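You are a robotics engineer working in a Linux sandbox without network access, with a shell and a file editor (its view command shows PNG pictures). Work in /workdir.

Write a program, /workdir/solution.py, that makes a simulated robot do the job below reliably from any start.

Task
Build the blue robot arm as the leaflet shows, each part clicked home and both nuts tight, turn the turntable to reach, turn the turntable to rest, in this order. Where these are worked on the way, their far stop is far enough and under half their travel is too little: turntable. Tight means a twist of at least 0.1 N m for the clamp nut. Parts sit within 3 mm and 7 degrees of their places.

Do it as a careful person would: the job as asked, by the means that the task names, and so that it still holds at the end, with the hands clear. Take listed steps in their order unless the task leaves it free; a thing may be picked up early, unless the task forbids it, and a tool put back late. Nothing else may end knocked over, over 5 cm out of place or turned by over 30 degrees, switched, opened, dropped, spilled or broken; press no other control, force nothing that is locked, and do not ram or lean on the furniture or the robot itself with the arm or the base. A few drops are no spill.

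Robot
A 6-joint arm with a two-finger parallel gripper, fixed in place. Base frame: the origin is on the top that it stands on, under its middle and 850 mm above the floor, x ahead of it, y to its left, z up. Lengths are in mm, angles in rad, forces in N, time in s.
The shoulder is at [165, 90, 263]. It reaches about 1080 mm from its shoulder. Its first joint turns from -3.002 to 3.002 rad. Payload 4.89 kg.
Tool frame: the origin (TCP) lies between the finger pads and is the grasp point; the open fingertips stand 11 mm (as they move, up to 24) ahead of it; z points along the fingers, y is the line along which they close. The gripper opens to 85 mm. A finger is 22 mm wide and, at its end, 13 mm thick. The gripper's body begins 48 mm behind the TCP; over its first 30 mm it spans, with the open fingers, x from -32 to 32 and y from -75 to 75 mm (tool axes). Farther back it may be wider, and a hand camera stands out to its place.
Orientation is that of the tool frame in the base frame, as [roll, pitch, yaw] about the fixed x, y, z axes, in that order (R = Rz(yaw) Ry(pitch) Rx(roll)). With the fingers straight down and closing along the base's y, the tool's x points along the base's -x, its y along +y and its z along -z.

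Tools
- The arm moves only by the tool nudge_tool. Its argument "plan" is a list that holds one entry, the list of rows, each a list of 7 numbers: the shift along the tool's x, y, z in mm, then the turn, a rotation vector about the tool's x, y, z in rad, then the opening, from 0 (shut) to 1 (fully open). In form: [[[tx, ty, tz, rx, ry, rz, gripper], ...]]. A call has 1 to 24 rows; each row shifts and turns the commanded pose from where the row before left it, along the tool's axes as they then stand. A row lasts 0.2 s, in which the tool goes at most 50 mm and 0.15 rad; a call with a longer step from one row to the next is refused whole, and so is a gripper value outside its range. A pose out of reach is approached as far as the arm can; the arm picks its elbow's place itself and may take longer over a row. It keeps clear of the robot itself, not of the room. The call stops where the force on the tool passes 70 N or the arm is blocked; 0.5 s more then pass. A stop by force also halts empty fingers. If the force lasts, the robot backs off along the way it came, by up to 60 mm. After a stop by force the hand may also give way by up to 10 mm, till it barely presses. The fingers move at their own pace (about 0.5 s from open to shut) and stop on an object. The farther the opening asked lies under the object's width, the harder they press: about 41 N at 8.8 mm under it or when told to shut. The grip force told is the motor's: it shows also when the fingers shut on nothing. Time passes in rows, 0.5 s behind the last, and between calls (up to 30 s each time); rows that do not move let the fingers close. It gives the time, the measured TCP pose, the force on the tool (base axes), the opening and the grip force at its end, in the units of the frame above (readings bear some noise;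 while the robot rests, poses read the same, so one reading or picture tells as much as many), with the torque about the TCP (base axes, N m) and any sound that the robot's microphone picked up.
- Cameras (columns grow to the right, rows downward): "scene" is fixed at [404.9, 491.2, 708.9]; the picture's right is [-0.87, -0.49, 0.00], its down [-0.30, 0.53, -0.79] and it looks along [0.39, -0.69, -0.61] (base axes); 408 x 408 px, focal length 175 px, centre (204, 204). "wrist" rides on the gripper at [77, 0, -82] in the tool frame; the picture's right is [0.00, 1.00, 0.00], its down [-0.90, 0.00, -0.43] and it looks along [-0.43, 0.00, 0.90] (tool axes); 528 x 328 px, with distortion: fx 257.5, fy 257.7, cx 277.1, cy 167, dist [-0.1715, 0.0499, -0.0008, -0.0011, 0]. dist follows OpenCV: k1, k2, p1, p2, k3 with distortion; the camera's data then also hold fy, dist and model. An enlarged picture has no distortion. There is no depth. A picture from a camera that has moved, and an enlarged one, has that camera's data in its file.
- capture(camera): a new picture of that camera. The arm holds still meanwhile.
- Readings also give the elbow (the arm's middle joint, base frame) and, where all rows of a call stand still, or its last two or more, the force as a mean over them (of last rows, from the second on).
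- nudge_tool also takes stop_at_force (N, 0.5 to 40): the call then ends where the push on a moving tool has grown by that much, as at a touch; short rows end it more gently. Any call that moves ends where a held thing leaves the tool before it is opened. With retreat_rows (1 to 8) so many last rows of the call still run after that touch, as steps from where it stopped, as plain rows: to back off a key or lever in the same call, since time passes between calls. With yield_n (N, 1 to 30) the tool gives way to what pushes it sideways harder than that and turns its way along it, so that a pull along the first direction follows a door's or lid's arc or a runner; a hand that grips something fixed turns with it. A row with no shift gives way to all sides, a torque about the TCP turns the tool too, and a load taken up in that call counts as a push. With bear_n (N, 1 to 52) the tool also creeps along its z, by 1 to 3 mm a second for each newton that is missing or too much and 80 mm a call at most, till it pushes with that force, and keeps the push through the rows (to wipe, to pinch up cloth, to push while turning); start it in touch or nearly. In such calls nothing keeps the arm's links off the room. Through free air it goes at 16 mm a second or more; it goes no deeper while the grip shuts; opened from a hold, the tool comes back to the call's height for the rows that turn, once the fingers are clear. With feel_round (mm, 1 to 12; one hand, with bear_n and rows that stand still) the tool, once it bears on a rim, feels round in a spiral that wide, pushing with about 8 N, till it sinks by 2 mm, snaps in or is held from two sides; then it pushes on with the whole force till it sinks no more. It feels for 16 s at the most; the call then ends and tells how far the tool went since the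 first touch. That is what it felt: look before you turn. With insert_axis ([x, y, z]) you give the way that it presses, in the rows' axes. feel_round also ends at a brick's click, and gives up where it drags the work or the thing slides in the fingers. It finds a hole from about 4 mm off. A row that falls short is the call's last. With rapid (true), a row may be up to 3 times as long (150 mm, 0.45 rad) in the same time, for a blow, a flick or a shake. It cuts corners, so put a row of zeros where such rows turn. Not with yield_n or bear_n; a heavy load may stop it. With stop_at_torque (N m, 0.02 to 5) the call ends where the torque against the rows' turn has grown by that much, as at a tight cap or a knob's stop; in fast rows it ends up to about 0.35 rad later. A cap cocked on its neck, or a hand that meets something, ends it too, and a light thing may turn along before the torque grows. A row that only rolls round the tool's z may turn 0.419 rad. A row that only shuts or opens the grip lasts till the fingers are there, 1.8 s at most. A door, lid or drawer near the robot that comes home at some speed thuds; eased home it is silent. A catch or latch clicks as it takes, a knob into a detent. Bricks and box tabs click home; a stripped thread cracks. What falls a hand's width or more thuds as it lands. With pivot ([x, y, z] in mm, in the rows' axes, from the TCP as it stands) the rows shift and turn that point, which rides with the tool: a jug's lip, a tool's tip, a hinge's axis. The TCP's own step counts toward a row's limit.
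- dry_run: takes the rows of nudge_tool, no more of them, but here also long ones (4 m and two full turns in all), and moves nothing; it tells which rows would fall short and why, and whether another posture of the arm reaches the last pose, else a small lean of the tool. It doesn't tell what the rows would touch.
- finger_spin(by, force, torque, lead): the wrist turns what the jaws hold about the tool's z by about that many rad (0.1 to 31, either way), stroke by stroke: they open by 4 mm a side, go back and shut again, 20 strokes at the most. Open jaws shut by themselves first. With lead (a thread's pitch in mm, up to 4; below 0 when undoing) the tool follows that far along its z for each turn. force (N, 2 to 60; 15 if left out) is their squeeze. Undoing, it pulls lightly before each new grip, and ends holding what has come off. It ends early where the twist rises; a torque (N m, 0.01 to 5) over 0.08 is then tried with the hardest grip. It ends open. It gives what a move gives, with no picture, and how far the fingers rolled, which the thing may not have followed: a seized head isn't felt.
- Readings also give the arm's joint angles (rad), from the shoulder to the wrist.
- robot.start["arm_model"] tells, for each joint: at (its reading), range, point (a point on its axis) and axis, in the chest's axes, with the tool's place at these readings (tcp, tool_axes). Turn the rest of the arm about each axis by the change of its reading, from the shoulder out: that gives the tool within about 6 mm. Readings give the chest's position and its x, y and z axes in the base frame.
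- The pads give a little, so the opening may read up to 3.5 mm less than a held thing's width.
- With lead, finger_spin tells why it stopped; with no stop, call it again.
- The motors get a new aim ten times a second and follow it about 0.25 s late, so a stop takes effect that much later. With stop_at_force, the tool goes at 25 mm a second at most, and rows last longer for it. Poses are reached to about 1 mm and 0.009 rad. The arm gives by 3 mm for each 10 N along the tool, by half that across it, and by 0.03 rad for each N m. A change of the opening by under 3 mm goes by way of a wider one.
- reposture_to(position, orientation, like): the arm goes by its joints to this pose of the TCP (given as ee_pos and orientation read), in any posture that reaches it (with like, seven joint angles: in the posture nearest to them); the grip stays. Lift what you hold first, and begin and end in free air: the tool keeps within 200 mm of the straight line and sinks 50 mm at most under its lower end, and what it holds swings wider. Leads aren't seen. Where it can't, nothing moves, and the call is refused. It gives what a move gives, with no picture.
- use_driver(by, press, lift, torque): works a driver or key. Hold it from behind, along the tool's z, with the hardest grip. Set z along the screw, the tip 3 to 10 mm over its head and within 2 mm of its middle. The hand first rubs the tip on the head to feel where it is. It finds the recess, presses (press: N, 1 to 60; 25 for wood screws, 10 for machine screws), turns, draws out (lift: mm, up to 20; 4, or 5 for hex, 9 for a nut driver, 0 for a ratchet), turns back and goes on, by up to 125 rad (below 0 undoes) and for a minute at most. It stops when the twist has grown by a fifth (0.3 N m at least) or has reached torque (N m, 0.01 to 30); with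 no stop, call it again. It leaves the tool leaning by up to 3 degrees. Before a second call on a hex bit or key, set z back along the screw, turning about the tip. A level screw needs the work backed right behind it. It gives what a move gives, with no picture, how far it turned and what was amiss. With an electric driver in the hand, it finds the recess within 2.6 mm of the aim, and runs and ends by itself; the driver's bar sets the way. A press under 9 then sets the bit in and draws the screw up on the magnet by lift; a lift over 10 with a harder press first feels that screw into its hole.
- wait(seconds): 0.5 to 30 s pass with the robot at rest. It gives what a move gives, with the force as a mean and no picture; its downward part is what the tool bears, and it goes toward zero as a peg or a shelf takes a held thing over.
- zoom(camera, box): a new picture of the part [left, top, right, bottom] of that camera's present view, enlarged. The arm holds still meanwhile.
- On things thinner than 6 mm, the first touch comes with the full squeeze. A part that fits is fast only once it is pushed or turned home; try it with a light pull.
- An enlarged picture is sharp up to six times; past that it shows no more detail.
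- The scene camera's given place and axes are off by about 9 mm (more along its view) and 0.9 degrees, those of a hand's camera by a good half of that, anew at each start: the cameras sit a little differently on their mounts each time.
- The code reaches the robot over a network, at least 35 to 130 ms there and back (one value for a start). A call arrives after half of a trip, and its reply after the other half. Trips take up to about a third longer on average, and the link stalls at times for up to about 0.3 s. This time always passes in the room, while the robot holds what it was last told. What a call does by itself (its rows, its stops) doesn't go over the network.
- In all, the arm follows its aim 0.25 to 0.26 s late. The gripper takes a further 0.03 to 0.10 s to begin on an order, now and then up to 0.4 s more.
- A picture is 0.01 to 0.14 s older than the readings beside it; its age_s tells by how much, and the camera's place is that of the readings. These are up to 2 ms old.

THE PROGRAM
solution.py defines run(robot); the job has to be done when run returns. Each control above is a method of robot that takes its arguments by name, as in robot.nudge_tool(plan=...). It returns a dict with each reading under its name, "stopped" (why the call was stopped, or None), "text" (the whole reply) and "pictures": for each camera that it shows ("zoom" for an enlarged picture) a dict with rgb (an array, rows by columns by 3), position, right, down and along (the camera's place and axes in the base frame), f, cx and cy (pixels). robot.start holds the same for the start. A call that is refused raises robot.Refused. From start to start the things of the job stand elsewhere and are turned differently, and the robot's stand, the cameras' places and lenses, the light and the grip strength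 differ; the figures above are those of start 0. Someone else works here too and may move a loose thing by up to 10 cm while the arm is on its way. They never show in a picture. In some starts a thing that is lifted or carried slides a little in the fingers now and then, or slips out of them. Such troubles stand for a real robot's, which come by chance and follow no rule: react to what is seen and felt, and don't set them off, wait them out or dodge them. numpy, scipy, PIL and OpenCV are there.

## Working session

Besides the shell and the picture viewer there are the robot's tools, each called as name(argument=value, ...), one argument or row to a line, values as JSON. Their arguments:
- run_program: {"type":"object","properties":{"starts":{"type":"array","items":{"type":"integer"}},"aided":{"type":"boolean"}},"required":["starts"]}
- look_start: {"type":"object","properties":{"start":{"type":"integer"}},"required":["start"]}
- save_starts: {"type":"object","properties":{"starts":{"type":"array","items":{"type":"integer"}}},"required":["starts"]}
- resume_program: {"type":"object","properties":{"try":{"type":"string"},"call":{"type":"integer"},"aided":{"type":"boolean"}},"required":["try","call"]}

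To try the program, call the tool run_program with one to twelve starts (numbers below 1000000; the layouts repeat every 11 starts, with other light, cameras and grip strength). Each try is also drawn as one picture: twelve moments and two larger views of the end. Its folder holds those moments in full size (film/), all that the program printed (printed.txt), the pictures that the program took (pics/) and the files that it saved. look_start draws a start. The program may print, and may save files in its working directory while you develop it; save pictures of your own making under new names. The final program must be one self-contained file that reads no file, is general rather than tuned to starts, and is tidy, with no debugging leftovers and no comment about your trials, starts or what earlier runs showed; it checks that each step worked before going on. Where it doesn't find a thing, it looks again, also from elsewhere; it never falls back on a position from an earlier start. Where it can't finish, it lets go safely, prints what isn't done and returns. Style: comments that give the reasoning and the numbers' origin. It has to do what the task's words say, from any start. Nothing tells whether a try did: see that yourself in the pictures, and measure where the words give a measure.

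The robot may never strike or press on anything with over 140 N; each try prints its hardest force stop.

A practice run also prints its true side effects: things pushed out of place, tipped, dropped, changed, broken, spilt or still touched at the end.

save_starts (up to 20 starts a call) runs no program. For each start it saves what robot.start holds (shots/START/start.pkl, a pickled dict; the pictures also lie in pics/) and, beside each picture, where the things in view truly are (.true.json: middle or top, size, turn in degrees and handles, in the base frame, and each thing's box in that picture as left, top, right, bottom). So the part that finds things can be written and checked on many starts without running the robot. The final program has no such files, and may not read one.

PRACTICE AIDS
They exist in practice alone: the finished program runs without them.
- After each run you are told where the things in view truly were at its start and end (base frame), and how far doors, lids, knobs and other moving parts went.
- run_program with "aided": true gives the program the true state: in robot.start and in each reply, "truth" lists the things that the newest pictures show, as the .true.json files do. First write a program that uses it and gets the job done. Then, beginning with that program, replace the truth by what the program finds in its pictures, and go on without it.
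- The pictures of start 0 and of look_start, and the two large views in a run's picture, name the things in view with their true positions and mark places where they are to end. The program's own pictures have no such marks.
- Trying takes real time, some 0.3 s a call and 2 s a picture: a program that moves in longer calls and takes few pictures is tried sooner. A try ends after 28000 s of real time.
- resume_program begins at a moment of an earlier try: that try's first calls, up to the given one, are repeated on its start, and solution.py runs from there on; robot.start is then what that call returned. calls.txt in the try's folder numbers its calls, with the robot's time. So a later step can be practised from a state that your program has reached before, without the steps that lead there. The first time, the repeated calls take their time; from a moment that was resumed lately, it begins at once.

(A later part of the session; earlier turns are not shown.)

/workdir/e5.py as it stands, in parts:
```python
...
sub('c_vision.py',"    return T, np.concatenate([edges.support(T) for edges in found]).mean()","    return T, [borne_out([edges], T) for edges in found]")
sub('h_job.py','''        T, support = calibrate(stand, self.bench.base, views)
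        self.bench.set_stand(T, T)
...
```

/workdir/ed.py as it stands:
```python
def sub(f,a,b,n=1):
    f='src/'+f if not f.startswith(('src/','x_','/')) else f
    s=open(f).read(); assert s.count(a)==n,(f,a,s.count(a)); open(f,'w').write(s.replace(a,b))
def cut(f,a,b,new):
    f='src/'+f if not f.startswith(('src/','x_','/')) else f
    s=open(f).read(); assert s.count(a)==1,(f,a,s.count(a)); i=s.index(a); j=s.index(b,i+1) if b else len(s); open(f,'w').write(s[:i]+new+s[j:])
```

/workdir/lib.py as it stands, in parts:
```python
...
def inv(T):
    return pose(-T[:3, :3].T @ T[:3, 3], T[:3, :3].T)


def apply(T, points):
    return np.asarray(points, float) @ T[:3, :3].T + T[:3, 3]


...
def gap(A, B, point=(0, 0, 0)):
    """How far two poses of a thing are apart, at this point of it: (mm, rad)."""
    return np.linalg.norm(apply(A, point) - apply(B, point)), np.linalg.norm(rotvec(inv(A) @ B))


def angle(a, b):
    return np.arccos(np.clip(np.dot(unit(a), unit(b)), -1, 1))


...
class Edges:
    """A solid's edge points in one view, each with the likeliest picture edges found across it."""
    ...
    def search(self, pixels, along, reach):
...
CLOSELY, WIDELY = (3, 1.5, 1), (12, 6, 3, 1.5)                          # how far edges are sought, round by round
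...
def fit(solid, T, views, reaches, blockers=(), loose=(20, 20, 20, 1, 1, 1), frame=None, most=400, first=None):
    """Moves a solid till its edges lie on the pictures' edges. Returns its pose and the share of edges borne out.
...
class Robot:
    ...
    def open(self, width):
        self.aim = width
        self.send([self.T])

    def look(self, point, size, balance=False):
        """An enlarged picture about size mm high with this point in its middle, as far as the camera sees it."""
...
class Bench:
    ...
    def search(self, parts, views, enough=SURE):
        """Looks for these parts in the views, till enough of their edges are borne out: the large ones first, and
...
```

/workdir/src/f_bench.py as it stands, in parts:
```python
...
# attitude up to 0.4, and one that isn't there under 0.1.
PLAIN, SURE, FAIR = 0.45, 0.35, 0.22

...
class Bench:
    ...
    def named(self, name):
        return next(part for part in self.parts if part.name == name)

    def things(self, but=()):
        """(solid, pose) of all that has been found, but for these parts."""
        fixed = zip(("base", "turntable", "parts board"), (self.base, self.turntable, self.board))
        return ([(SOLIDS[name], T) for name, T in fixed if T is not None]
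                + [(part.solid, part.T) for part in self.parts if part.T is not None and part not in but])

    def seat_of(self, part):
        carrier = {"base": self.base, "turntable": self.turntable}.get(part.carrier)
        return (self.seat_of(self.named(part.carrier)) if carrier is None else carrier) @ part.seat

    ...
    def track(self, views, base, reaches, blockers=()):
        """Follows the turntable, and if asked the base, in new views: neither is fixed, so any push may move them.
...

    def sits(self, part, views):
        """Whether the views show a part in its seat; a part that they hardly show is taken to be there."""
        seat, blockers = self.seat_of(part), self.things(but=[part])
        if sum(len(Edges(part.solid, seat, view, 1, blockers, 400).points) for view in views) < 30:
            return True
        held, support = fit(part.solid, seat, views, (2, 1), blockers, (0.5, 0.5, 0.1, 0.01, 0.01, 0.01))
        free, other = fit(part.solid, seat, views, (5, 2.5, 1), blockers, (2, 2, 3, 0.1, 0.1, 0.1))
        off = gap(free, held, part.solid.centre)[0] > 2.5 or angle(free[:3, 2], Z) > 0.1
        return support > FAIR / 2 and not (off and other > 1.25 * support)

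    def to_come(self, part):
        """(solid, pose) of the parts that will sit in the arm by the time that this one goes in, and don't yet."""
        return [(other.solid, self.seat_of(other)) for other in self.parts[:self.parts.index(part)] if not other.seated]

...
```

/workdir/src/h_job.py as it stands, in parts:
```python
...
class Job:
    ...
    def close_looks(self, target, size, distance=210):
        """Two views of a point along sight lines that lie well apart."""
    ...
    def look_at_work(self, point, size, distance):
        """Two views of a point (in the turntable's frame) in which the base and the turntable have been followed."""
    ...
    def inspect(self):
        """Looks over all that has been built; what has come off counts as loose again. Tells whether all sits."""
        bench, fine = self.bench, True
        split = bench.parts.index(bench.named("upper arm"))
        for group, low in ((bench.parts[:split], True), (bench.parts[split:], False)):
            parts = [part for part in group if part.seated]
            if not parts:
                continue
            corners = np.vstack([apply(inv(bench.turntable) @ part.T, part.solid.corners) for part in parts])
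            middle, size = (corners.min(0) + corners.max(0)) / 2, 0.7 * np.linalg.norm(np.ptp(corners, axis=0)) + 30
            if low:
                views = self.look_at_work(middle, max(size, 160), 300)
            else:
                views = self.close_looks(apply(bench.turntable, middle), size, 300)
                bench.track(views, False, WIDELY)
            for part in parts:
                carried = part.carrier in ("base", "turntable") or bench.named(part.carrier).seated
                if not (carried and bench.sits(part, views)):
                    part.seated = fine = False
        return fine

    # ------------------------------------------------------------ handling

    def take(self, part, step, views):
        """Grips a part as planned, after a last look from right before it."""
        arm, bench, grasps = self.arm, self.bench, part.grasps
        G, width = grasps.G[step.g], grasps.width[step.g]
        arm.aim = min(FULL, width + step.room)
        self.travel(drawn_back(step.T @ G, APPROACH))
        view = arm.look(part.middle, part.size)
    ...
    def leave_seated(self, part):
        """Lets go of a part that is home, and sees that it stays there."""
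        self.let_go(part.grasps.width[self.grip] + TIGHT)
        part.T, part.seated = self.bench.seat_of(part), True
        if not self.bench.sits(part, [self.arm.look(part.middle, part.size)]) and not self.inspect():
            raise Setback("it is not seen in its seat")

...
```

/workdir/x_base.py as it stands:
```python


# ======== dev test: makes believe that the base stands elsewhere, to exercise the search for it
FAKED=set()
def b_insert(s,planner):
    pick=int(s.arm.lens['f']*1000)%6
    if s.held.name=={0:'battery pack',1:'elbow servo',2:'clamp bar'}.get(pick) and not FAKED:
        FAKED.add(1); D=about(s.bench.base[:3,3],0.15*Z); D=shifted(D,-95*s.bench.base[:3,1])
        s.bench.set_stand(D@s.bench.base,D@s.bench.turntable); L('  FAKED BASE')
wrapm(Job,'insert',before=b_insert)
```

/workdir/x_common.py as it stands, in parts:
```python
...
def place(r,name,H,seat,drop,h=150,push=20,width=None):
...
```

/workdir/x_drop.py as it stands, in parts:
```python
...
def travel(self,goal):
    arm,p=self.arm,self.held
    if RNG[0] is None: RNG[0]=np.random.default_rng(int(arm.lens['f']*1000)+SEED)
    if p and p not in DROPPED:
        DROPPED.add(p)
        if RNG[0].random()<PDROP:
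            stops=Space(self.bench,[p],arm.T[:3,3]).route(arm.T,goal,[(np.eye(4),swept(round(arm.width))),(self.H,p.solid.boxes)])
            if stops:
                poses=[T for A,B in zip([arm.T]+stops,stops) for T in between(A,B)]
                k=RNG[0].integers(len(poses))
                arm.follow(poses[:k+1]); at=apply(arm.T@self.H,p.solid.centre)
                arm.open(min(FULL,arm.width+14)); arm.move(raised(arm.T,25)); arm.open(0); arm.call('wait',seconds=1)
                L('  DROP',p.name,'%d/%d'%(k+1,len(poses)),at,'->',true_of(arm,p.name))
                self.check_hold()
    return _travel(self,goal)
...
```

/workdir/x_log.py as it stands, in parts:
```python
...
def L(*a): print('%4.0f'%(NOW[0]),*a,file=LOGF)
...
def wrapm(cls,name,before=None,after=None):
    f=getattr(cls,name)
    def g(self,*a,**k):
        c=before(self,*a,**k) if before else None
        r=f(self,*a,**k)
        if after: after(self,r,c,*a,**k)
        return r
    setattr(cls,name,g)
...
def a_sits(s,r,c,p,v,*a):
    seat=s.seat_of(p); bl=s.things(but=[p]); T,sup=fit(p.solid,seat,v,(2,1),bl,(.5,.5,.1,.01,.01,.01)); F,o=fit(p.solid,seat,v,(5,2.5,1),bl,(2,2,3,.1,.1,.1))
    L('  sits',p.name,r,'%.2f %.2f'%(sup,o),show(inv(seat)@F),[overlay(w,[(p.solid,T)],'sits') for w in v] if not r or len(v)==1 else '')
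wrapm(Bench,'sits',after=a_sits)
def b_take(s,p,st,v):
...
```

View /workdir/m.png

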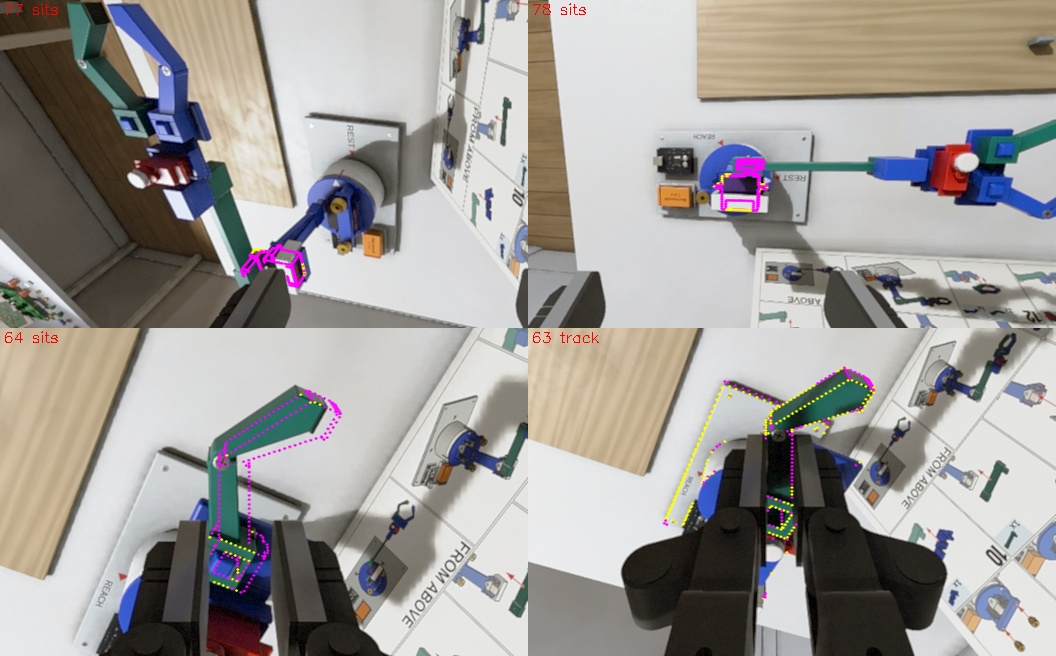

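```bash
cd /workdir && python3 - <<'EOF'
exec(open('ed.py').read())
cut('f_bench.py','''    def sits(self, part, views):''','''    def to_come''','''    def in_seat(self, part, views):
        """The share of a part's edges that the views bear out in its seat: 0 if they clearly show it beside or above
        that, and FAIR if they hardly show the place."""
        seat, blockers = self.seat_of(part), self.things(but=[part])
        if sum(len(Edges(part.solid, seat, view, 1, blockers, 400).points) for view in views) < 30:
            return FAIR
        held, support = fit(part.solid, seat, views, (2, 1), blockers, (0.5, 0.5, 0.1, 0.01, 0.01, 0.01))
        free, other = fit(part.solid, seat, views, (5, 2.5, 1), blockers, (2, 2, 3, 0.1, 0.1, 0.1))
        off = gap(free, held, part.solid.centre)[0] > 2.5 or angle(free[:3, 2], Z) > 0.1
        return 0.0 if off and other > max(1.25 * support, 0.9 * SURE) else support

''')
cut('h_job.py','''        bench, fine = self.bench, True
        split''','''    # ------------------------------------------------------------ handling''','''        bench, shares = self.bench, {"base": 1.0, "turntable": 1.0}
        built, split = [part for part in bench.parts if part.seated], bench.parts.index(bench.named("upper arm"))
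        for group, low in ((bench.parts[:split], True), (bench.parts[split:], False)):
            parts = [part for part in group if part.seated]
            if not parts:
                continue
            corners = np.vstack([apply(inv(bench.turntable) @ part.T, part.solid.corners) for part in parts])
            middle, size = (corners.min(0) + corners.max(0)) / 2, 0.7 * np.linalg.norm(np.ptp(corners, axis=0)) + 30
            if low:
                views = self.look_at_work(middle, max(size, 160), 300)
            else:
                views = self.close_looks(apply(bench.turntable, middle), size, 300)
                bench.track(views, False, WIDELY)
            shares.update({part.name: bench.in_seat(part, views) for part in parts})
        # A part that shows well in its seat vouches for the one that carries it, which may be all but hidden by now.
        for part in reversed(built):
            if shares[part.name] > FAIR:
                shares[part.carrier] = 1.0
        for part in built:
            shares[part.name] = min(shares[part.name], shares.get(part.carrier, 0.0))
            part.seated = shares[part.name] > FAINT
        return all(part.seated for part in built)

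''')
sub('h_job.py','''        if not self.bench.sits(part, [self.arm.look(part.middle, part.size)]) and not self.inspect():''',
'''        if self.bench.in_seat(part, [self.arm.look(part.middle, part.size)]) < FAIR and not self.inspect():''')
sub('f_bench.py','PLAIN, SURE, FAIR = 0.45, 0.35, 0.22','PLAIN, SURE, FAIR, FAINT = 0.45, 0.35, 0.22, 0.1')
sub('x_log.py',"wrapm(Bench,'sits',after=a_sits)","wrapm(Bench,'in_seat',after=a_sits)")
sub('x_log.py',"L('  sits',p.name,r,","L('  sits',p.name,r>=FAIR,")
sub('x_log.py',"if not r or len(v)==1","if r<FAINT or len(v)==1")
sub('x_base.py',"int(s.arm.lens['f']*1000)%6","int(s.arm.lens['rgb'].sum())%6")
sub('x_drop.py',"int(arm.lens['f']*1000)","int(arm.lens['rgb'].sum())")
EOF
./mk.sh; for s in 32 33 35 36 37 38 39 40 41 42; do echo "-- $s $(grep -c PARK runs/028_start$s/log.txt) parks; $(tail -1 runs/028_start$s/log.txt)"; grep -h "SETBACK\|SLIP\|home False\|shove\|FAST\|ASIDE\|bear_n" runs/028_start$s/log.txt | cut -c1-150; done
```

```text
-- 32 4 parks; 1420 END rt 1612 cpu 169
 144      nudge_ {'bear_n': 10} h=0.6 F [0.1 0.1 0.4] w29.8 ['the tool went since the first touch: [0.1, 0.3, -5.8]', 'heard: snap', 'stopped in row 3
 191      nudge_ {'bear_n': 10} h=0.2 F [-0.2 -0.2  0.7] w36.0 ['the tool went since the first touch: [-1.3, -0.3, -4.3]', 'heard: snap', 'stopped in 
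 270   regard 0.24 0.60 drift 0.7 [-0.3 -0.7 -1.7][0.  1.7 0.1] SLIP
 281      nudge_ {'bear_n': 10} h=2.1 F [ 0.  -0.4  0.1] w16.2 ['the tool went since the first touch: [-1.8, 1.0, -16.0]', 'stopped in row 3: it sank 
 298      nudge_ {'bear_n': 15} h=1.9 F [0.5 0.  1. ] w16.2 ['the tool went since the first touch: [-0.7, -1.0, 0.0]', 'stopped in row 3: it sank and 
 315      nudge_ {'bear_n': 22} h=1.9 F [-2.9  0.6  8.3] w16.2 ['the tool went since the first touch: [1.8, 1.3, 0.0]']
 315   home False [-0.3  0.5  1.9][-0.5  1.5  1. ]
 317   FAST
 362      nudge_ {'bear_n': 5} h=5.4 F [ 0.1 -0.4  0.5] w16.9 ['the tool went since the first touch: [-1.2, -0.2, 0.1]', 'stopped in row 3: it sank an
 763 == green claw finger ASIDE rt 1008 cpu 95
 800 == blue claw finger ASIDE rt 1038 cpu 101
1190   shove ('[1070.7  140.7   30. ][-157.7  -18.4  -30. ]', array([-11.5, -27.7,   0. ]), 0)
1254      nudge_ {'bear_n': 6} h=-0.4 F [0.8 0.4 2.8] w9.3 ['the tool went since the first touch: [-0.5, 0.0, -1.1]', 'heard: snap', 'stopped in row 3
1300      nudge_ {'bear_n': 6} h=-0.5 F [-0.3 -0.3  2.7] w9.5 ['the tool went since the first touch: [-0.5, 0.0, -0.9]', 'heard: snap', 'stopped in ro
-- 33 1 parks; 1293 END rt 1464 cpu 147
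 161      nudge_ {'bear_n': 10} h=0.9 F [-0.3 -0.6 -0.8] w29.9 ['the tool went since the first touch: [-0.2, 0.4, -5.2]', 'heard: snap', 'stopped in r
 201      nudge_ {'bear_n': 10} h=-0.4 F [ 0.2  0.2 -0.1] w36.0 ['the tool went since the first touch: [-0.3, -0.2, -0.6]', 'heard: snap', 'stopped in
 241   regard 0.14 0.49 drift 0.1 [ 0.9 -0.7  1.2][0.1 1.5 0.4] SLIP
 251      nudge_ {'bear_n': 10} h=-1.1 F [ 0.   1.1 -1.4] w38.0 ['the tool went since the first touch: [0.7, -0.8, -0.9]', 'heard: snap', 'stopped in 
 605      nudge_ {'bear_n': 5} h=5.0 F [ 0.5 -1.7  1.1] w16.5 ['the tool went since the first touch: [0.0, -0.1, -0.2]', 'stopped in row 3: it sank an
 858      nudge_ {'bear_n': 10} h=0.1 F [-0.8  0.3 -0.2] w31.9 ['the tool went since the first touch: [-0.2, 1.1, -0.8]', 'heard: snap', 'stopped in r
1024      nudge_ {'bear_n': 6} h=-0.8 F [ 1.  -0.4  1.1] w13.8 ['the tool went since the first touch: [-0.8, -0.7, -13.1]', 'heard: snap', 'stopped in
-- 35 1 parks; 1342 END rt 1620 cpu 199
 144      nudge_ {'bear_n': 10} h=0.8 F [-0.2 -0.4 -1.1] w29.9 ['the tool went since the first touch: [-0.6, 0.1, -5.8]', 'heard: snap', 'stopped in r
 184   SETBACK it slipped out of the fingers
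 314      nudge_ {'bear_n': 10} h=-0.2 F [0.1 0.  0. ] w36.2 ['the tool went since the first touch: [-0.4, -0.3, -3.5]', 'heard: snap', 'stopped in ro
1182      nudge_ {'bear_n': 6} h=-1.3 F [1.8 1.2 2.5] w9.3 ['the tool went since the first touch: [0.2, 0.2, -1.2]', 'heard: snap', 'stopped in row 3:
-- 36 3 parks; 1290 END rt 1486 cpu 166
 152      nudge_ {'bear_n': 10} h=0.3 F [-0.4  0.  -1.7] w30.0 ['the tool went since the first touch: [0.0, 0.1, -5.4]', 'heard: snap', 'stopped in ro
 520   regard 0.22 0.46 drift 0.5 [ 0.6 -0.6 -2.6][ 0.  -2.8  0. ] SLIP
 718 == blue claw finger ASIDE rt 955 cpu 111
 962   SETBACK it slipped out of the fingers
1126      nudge_ {'bear_n': 6} h=-0.1 F [0.3 0.4 1.6] w9.5 ['the tool went since the first touch: [-1.1, 0.6, -1.4]', 'heard: snap', 'stopped in row 3
1176      nudge_ {'bear_n': 6} h=-0.5 F [-0.8  0.5  0.7] w9.0 ['the tool went since the first touch: [0.1, 1.0, -11.7]', 'heard: snap', 'stopped in ro
-- 37 4 parks; 1391 END rt 1637 cpu 192
 192      nudge_ {'bear_n': 10} h=0.8 F [0.1 0.4 0. ] w30.2 ['the tool went since the first touch: [-0.4, -0.1, -6.0]', 'heard: snap', 'stopped in row
 234      nudge_ {'bear_n': 10} h=-0.1 F [-0.5  0.3  1.1] w35.7 ['the tool went since the first touch: [-0.6, -0.1, -3.7]', 'heard: snap', 'stopped in
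1026   SETBACK it no longer lies where it did
1218   regard 0.12 0.31 drift 0.1 [-0.4 -0.6 -1.7][-0.1 -0.7  0.2] SLIP
-- 38 1 parks; 1322 END rt 1492 cpu 147
 146      nudge_ {'bear_n': 10} h=4.0 F [-0.8  0.   1.7] w30.0 ['the tool went since the first touch: [-2.3, -0.9, -5.0]', 'stopped in row 3: it sank 
 150      nudge_ {'bear_n': 15} h=0.1 F [-0.8 -0.8 -0.1] w30.0 ['the tool went since the first touch: [-0.2, 0.0, -3.8]', 'heard: snap', 'stopped in r
 367      nudge_ {'bear_n': 5} h=5.4 F [-0.4 -0.1  1. ] w16.9 ['the tool went since the first touch: [0.0, -0.2, -0.1]', 'stopped in row 3: it sank an
 636      nudge_ {'bear_n': 5} h=5.6 F [0.5 0.8 0.4] w16.5 ['the tool went since the first touch: [0.3, 0.1, -0.2]', 'stopped in row 3: it sank and be
1208      nudge_ {'bear_n': 6} h=-0.7 F [0.6 0.2 2.1] w9.7 ['the tool went since the first touch: [-0.6, 0.3, -11.4]', 'heard: snap', 'stopped in row 
-- 39 2 parks; 1279 END rt 1602 cpu 209
 177      nudge_ {'bear_n': 10} h=0.8 F [ 0.5  0.1 -0.5] w29.9 ['the tool went since the first touch: [-0.1, 0.2, -4.8]', 'heard: snap', 'stopped in r
 223      nudge_ {'bear_n': 10} h=0.2 F [-0.4 -0.6  1.4] w12.1 ['the tool went since the first touch: [-0.2, 0.0, -0.7]', 'heard: snap', 'stopped in r
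 265      nudge_ {'bear_n': 10} h=0.1 F [ 0.7  0.4 -0.1] w37.9 ['the tool went since the first touch: [-0.5, -0.1, -0.7]', 'heard: snap', 'stopped in 
 520   SETBACK it no longer lies where it did
1116      nudge_ {'bear_n': 6} h=-0.6 F [ 1.3 -0.7  0.7] w9.7 ['the tool went since the first touch: [-0.6, -0.3, -1.1]', 'heard: snap', 'stopped in r
1163      nudge_ {'bear_n': 6} h=-0.8 F [ 0.8 -1.6  2.3] w9.7 ['the tool went since the first touch: [-1.3, 0.1, -12.4]', 'heard: snap', 'stopped in r
-- 40 1 parks; 1214 END rt 1500 cpu 173
 146      nudge_ {'bear_n': 10} h=1.0 F [ 0.  -0.2 -0.7] w30.6 ['the tool went since the first touch: [0.1, 0.1, -4.4]', 'heard: snap', 'stopped in ro
 191      nudge_ {'bear_n': 10} h=0.1 F [-0.5 -0.2  0.4] w36.1 ['the tool went since the first touch: [-0.2, -0.5, -0.6]', 'heard: snap', 'stopped in 
 749   regard 0.25 0.73 drift 0.4 [0.9 0.1 1.4][ 0.4  0.  -0.2] SLIP
1096      nudge_ {'bear_n': 6} h=-1.6 F [-0.3  0.6  3.1] w9.2 ['the tool went since the first touch: [-1.4, 0.4, -12.9]', 'heard: snap', 'stopped in r
-- 41 2 parks; 1270 END rt 1588 cpu 174
 148      nudge_ {'bear_n': 10} h=0.0 F [ 0.  -0.1 -0.3] w30.0 ['the tool went since the first touch: [-0.2, -0.1, -6.3]', 'heard: snap', 'stopped in 
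 195      nudge_ {'bear_n': 10} h=-0.2 F [-0.3  1.2  0.5] w35.8 ['the tool went since the first touch: [-0.4, -0.2, -0.8]', 'heard: snap', 'stopped in
 296      nudge_ {'bear_n': 10} h=-0.0 F [-3.6 -2.5  7.7] w15.8 ['the tool went since the first touch: [-0.1, 0.6, -0.2]']
 580      nudge_ {'bear_n': 5} h=5.9 F [-0.1 -0.3  1.1] w16.5 ['the tool went since the first touch: [0.1, 0.1, -0.1]', 'stopped in row 3: it sank and
1012      nudge_ {'bear_n': 6} h=-1.1 F [-0.1  0.4  2.1] w29.9 ['the tool went since the first touch: [-1.4, -0.5, -13.7]', 'heard: snap', 'stopped in
1152      nudge_ {'bear_n': 6} h=-1.1 F [0.  1.4 2.3] w10.1 ['the tool went since the first touch: [-0.6, -0.2, -1.0]', 'heard: snap', 'stopped in row
-- 42 2 parks; 1431 END rt 1764 cpu 239
 157      nudge_ {'bear_n': 10} h=1.4 F [-0.7  0.1  0.1] w29.9 ['the tool went since the first touch: [-0.3, -0.1, -5.0]', 'heard: snap', 'stopped in 
 250      nudge_ {'bear_n': 10} h=0.1 F [-0.1 -0.6  0.1] w35.8 ['the tool went since the first touch: [-0.3, -0.2, -0.7]', 'heard: snap', 'stopped in 
 385      nudge_ {'bear_n': 5} h=5.7 F [-0.7  0.6 -0.3] w16.8 ['the tool went since the first touch: [0.2, 0.1, -0.1]', 'stopped in row 3: it sank and
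```

```bash
cd /workdir && cat > t29.py <<'EOF'
import glob,re,collections,numpy as np,sys
np.set_printoptions(precision=1,suppress=True,linewidth=200)
home=collections.defaultdict(list); sit=collections.defaultdict(list); first=collections.defaultdict(list); reg=collections.defaultdict(list)
for f in sum((glob.glob('/workdir/runs/%s_*/log.txt'%r) for r in sys.argv[1:]),[]):
    name=None; touch=None
    for l in open(f):
        m=re.search(r'== (.*?) +(ASIDE )?rt',l)
        if m: name=m[1]; touch=None
        m=re.search(r"stop_at_force': [34]\} h=(\S+)",l)
        if m and touch is None: touch=float(m[1])
        m=re.search(r'home True \[(.*?)\]\[(.*?)\]',l)
        if m: home[name].append(np.array((m[1]+' '+m[2]).split(),float)); first[name].append(touch if touch is not None else -5)
        m=re.search(r"sits (.*?) True \S+ \S+ \[(.*?)\]\[(.*?)\] \['o\d+'\]",l)
        if m: sit[m[1]].append(np.array((m[2]+' '+m[3]).split(),float))
        m=re.search(r"regard \S+ \S+ drift \S+ \[(.*?)\]\[(.*?)\]",l)
        if m: reg[name].append(np.array((m[1]+' '+m[2]).split(),float))
for k in home:
    h=np.array(home[k]); print('%-18s'%k,len(h),'home',np.median(h,0),'sd',h.std(0)[:3],'sits',np.median(sit[k],0)[:3],'regard',np.median(reg[k],0)[:3],'rim touches',sum(t>7 for t in first[k]))
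EOF
python3 t29.py 021 024 028
```

```text
battery pack       27 home [-0.6  0.   0.8  0.  -0.4  0. ] sd [0.3 0.2 0.4] sits [-0.3 -0.1  0.3] regard [-0.2 -0.1  0. ] rim touches 22
control board      27 home [-0.6 -0.3 -0.1 -0.1  0.2 -0.1] sd [0.5 0.2 0.3] sits [-0.8 -0.3  0. ] regard [-0.2  0.  -0.1] rim touches 0
shoulder servo     27 home [-0.2 -0.3  0.1 -0.2 -0.1  0.1] sd [0.3 0.2 0.4] sits [-0.1 -0.3 -0.2] regard [-0.1 -0.3  0.1] rim touches 6
clamp bar          26 home [ 0.2  0.3  0.4  0.   0.  -0.1] sd [0.6 0.5 0.4] sits [-0.2  0.2  1. ] regard [ 0.  -0.2  0. ] rim touches 6
upper arm          26 home [ 0.1 -0.1 -0.3 -0.1 -0.2  0. ] sd [0.3 0.6 0.5] sits [ 0.1  0.2 -0.2] regard [0.5 0.1 0.4] rim touches 3
elbow servo        26 home [-0.2  0.2 -0.2 -0.2  0.   0. ] sd [0.3 0.3 0.3] sits [-0.3  0.2 -0.2] regard [0.2 0.  0.2] rim touches 0
servo clip         26 home [ -0.2  -0.5  -0.1   0.3  -0.1 179.8] sd [0.2 0.3 0.4] sits [-0.4  0.3 -0.5] regard [-0.1 -0.1 -0.1] rim touches 1
forearm            26 home [ 0.   0.4 -0.2  0.1 -0.1  0. ] sd [0.5 0.4 0.5] sits [ 0.1  0.6 -0.2] regard [-0.1 -0.1  0. ] rim touches 2
claw plate         26 home [-0.2 -0.1 -0.7  0.   0.2  0. ] sd [0.4 0.5 0.5] sits [ 0.  -0.2 -0.4] regard [ 0.2 -0.1  0.1] rim touches 5
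claw servo         26 home [0.  0.1 0.1 0.  0.1 0.1] sd [0.3 0.4 0.6] sits [ 0.5  0.1 -0.1] regard [ 0.  -0.2 -0.1] rim touches 0
green claw finger  26 home [-0.2  0.2 -0.3  0.  -0.3  0.1] sd [0.4 0.7 0.8] sits [ 0.2  0.2 -0.3] regard [-0.2 -0.2 -0.1] rim touches 7
blue claw finger   25 home [-0.4 -0.1 -0.5 -0.1 -0.1 -0.1] sd [0.6 0.5 0.9] sits [-0.3  0.2 -0.2] regard [-0.1  0.1 -0.1] rim touches 13
```

```bash
cd /workdir && ls && wc -l src/*.py && cat mk.sh && cat x_base.py && cat x_log.py
```

```text
all.png
all4.sh
an1.py
an2.py
body.pkl
cal.pkl
calib0.py
det0.png
det1.png
det10.png
det2.png
det3.png
det4.png
det5.png
det6.png
det7.png
det8.png
det9.png
dev_fit.py
dev_fit1.py
dev_fit2.py
dev_models.py
dev_ortho.py
dv.py
e1.py
e2.py
e3.py
e4.py
e5.py
ed.py
err0.pkl
err5.pkl
errs.py
fit1.pkl
fit2.pkl
lib.py
log.txt
m.png
m1.png
m2.png
m3.png
mc
mc2
mk.sh
mont.py
o1.txt
o2.txt
ov.py
ov_bar.png
ov_base.png
ov_battery.png
ov_board.png
ov_clawservo.png
ov_clip.png
ov_elbow.png
ov_finger.png
ov_forearm.png
ov_nut.png
ov_plate.png
ov_shoulder.png
ov_table.png
ov_upper.png
pick.py
pics
pr.sh
pre.py
runs
scene0.pkl
scene1.pkl
scene10.pkl
scene2.pkl
scene3.pkl
scene4.pkl
scene5.pkl
scene6.pkl
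scene7.pkl
scene8.pkl
scene9.pkl
sh2.py
sheet.py
shots
show_all.py
solution.py
src
src_018
src_021
src_025
start0
t1.py
t10.py
t11.py
t12.py
t13.py
t14.py
t15.py
t16.py
t17.py
t18.py
t19.py
t2.py
t20.py
t21.py
t22.pkl
t22.py
t23.py
t24.py
t25.py
t26.py
t27.py
t28.py
t29.py
t3.py
t4.py
t5.py
t6.py
t7.py
t8.py
t9.py
x1.py
x2.py
x3.py
x_base.py
x_body.py
x_common.py
x_drag.py
x_drop.py
x_log.py
x_nut.py
xc.py
xc2.py
   103 src/a_head.py
   120 src/b_solid.py
   360 src/c_vision.py
   221 src/d_kit.py
   188 src/e_arm.py
   283 src/f_bench.py
   472 src/g_plan.py
   600 src/h_job.py
  2347 total
#!/bin/bash
# lib.py = all modules; solution.py = lib + given main
cd /workdir; cat src/*.py > lib.py
if [ -n "$1" ]; then cat lib.py "$@" > solution.py; else cp lib.py solution.py; fi


# ======== dev test: makes believe that the base stands elsewhere, to exercise the search for it
FAKED=set()
def b_insert(s,planner):
    pick=int(s.arm.lens['rgb'].sum())%6
    if s.held.name=={0:'battery pack',1:'elbow servo',2:'clamp bar'}.get(pick) and not FAKED:
        FAKED.add(1); D=about(s.bench.base[:3,3],0.15*Z); D=shifted(D,-95*s.bench.base[:3,1])
        s.bench.set_stand(D@s.bench.base,D@s.bench.turntable); L('  FAKED BASE')
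wrapm(Job,'insert',before=b_insert)


# ======== dev logging
import time,pickle,os,traceback
np.set_printoptions(suppress=True,precision=1,linewidth=250)
LOGF=open('log.txt','w',buffering=1); T00=time.time(); JOB=[None]; NV=[0]; NOW=[0]; DRIFT=[0]; GF=[0]
def L(*a): print('%4.0f'%(NOW[0]),*a,file=LOGF)
def show(T): return '%s%s'%(T[:3,3],Rotation.from_matrix(T[:3,:3]).as_euler('xyz',degrees=True))
def wrapm(cls,name,before=None,after=None):
    f=getattr(cls,name)
    def g(self,*a,**k):
        c=before(self,*a,**k) if before else None
        r=f(self,*a,**k)
        if after: after(self,r,c,*a,**k)
        return r
    setattr(cls,name,g)
def overlay(view,items,tag):
    im=(255*np.clip(view.rgb[...,::-1]*.85,0,1)**.6).astype(np.uint8).copy()
    for solid,T in items:
        e=Edges(solid,T,view,1,[i for i in items if i[0] is not solid],500)
        if len(e.points):
            for p,s in zip(view.project(apply(T,e.points))[0],e.support(T)): cv2.circle(im,tuple(int(k) for k in p*16),12,(0,255,255) if s>.3 else (255,0,255),-1,cv2.LINE_AA,4)
    NV[0]+=1; cv2.putText(im,'%d %s'%(NV[0],tag),(3,14),0,.5,(0,0,255),1); cv2.imwrite('o%03d.jpg'%NV[0],im); return 'o%d'%NV[0]
STD=('time','ee_pos','orientation','wrist_force','ft_torque','width','grasp_force','joint angles','elbow',"joints allow a turn about the tool's z of",'chest position','chest axes')
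def a_call(s,r,c,name,**k):
    extra=[l[:110].replace('the force on the tool changed by as much as was asked','force').split('; the commanded')[0] for l in r['text'].split('\n') if l.split(':')[0] not in STD and l and not l.startswith('mean force')]
    j=JOB[0]; NOW[0]=r['time']; GF[0]=r['grasp_force']
    if name=='wait': DRIFT[0]=gap(c,s.T)[0]
    if extra or 'bear_n' in k:
        L('    ',name[:6],{a:b for a,b in k.items() if a in('bear_n','stop_at_force')},('h=%.1f'%j.height() if j.held else s.T[:3,3]),'F',s.force,'w%.1f'%s.width,extra)
wrapm(Robot,'call',before=lambda s,*a,**k:s.T,after=a_call)
wrapm(Job,'calibrate',after=lambda s,r,c,*a:L('calibrated',r,show(s.bench.base),s.arm.mount[:3,3],rotvec(s.arm.mount)*1000))
wrapm(Job,'handle',before=lambda s,p,straight=True:L('==',p.name,'' if straight else 'ASIDE','rt %.0f cpu %.0f'%(time.time()-T00,time.process_time())))
wrapm(Bench,'search',after=lambda s,r,c,parts,views,*a:L('  search',len(views),{p.name[:9]:round(float(v),2) for p,v in r.items()}))
wrapm(Bench,'examine',before=lambda s,p,v:p.T,after=lambda s,r,c,p,v:L('  examine %.2f'%r[1],show(r[0]),'moved %.1f %.2f'%gap(c,r[0],p.solid.centre),[overlay(w,[(p.solid,r[0])],p.name) for w in v]))
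wrapm(Bench,'track',before=lambda s,*a,**k:s.turntable,after=lambda s,r,c,v,*a,**k:L('  track %.2f'%r,show(inv(c)@s.turntable),'angle %.1f'%np.degrees(s.turned),[overlay(w,list(zip(s.built(),(s.base,s.turntable)))+([(JOB[0].held.solid,JOB[0].arm.T@JOB[0].H)] if JOB[0].held else []),'track') for w in v]))
def a_sits(s,r,c,p,v,*a):
    seat=s.seat_of(p); bl=s.things(but=[p]); T,sup=fit(p.solid,seat,v,(2,1),bl,(.5,.5,.1,.01,.01,.01)); F,o=fit(p.solid,seat,v,(5,2.5,1),bl,(2,2,3,.1,.1,.1))
    L('  sits',p.name,r>=FAIR,'%.2f %.2f'%(sup,o),show(inv(seat)@F),[overlay(w,[(p.solid,T)],'sits') for w in v] if r<FAINT or len(v)==1 else '')
wrapm(Bench,'in_seat',after=a_sits)
def b_take(s,p,st,v):
    gr=p.grasps; G=gr.G[st.g]; T=st.T@G; w=gr.width[st.g]
    L('  take w%.1f+%d tip%s dir%s lean %.0f roll %.1f cost %.1f'%(w,st.room,apply(G,Z*fingertip(w)).round(0),G[:3,2]+0,np.degrees(angle(T[:3,2],-Z)),roll_of(T),st.cost),'seat' if st.straight else 'PARK','twist %.2f'%st.twist if st.twist else '')
wrapm(Job,'take',before=b_take,after=lambda s,r,c,p,st,v:L('  holds w%.1f %.0fN'%(s.arm.width,GF[0]),show(s.H@p.grasps.G[st.g])))
def a_regard(s,r,c,view):
    p=s.held; sup=lambda H:borne_out([Edges(p.solid,s.arm.T@H,view,1,(),400)],s.arm.T@H)
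    pads=pose(Z*(fingertip(s.arm.width)-4)); D=inv(pads)@s.H@inv(c)@pads
    L('  regard %.2f %.2f drift %.1f'%(sup(c),sup(s.H),DRIFT[0]),show(D),'SLIP' if max(np.divide(gap(D,np.eye(4)),(1.5,.06)))>1 else '')
wrapm(Job,'regard',before=lambda s,v:s.H,after=a_regard)
wrapm(Planner,'parking',after=lambda s,r,c,g,H:L('  parking',*([show(T) for T in r] if r else ['NONE'])))
wrapm(Planner,'shove',after=lambda s,r,c:L('  shove',r and (show(r[1]),r[0],r[2])))
wrapm(Job,'seek_base',before=lambda s:s.bench.base,after=lambda s,r,c:L('  SOUGHT BASE',show(inv(c)@s.bench.base)))
wrapm(Job,'is_fast',after=lambda s,r,c:r and L('  FAST'))
wrapm(Job,'press_home',after=lambda s,r,c:L('  home',r,show(inv(s.bench.seat_of(s.held))@s.arm.T@s.H)))
wrapm(Job,'turn_to',after=lambda s,r,c,g:L('turned',r,'%.1f'%np.degrees(s.bench.turned)))
def dump(j,name): pickle.dump(dict(base=j.bench.base,turntable=j.bench.turntable,board=j.bench.board,parts=[(p.T,p.seated) for p in j.bench.parts],T=j.arm.T,H=j.H,held=j.held and j.held.name,width=j.arm.width),open(name,'wb'))
_init=Setback.__init__
def _si(s,*a): _init(s,*a); L('  SETBACK',*a); dump(JOB[0],'state%04d.pkl'%NOW[0])
Setback.__init__=_si
def run(robot):
    job=JOB[0]=Job(robot)
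    try: job.do()
    except (Stuck,Setback,robot.Refused) as t: print('Giving up',t); L('GIVING UP',traceback.format_exc())
    except Exception: print('CRASH',traceback.format_exc()[-600:]); L('CRASH',traceback.format_exc()); return
    job.finish(); L('END rt %.0f cpu %.0f'%(time.time()-T00,time.process_time()))
```

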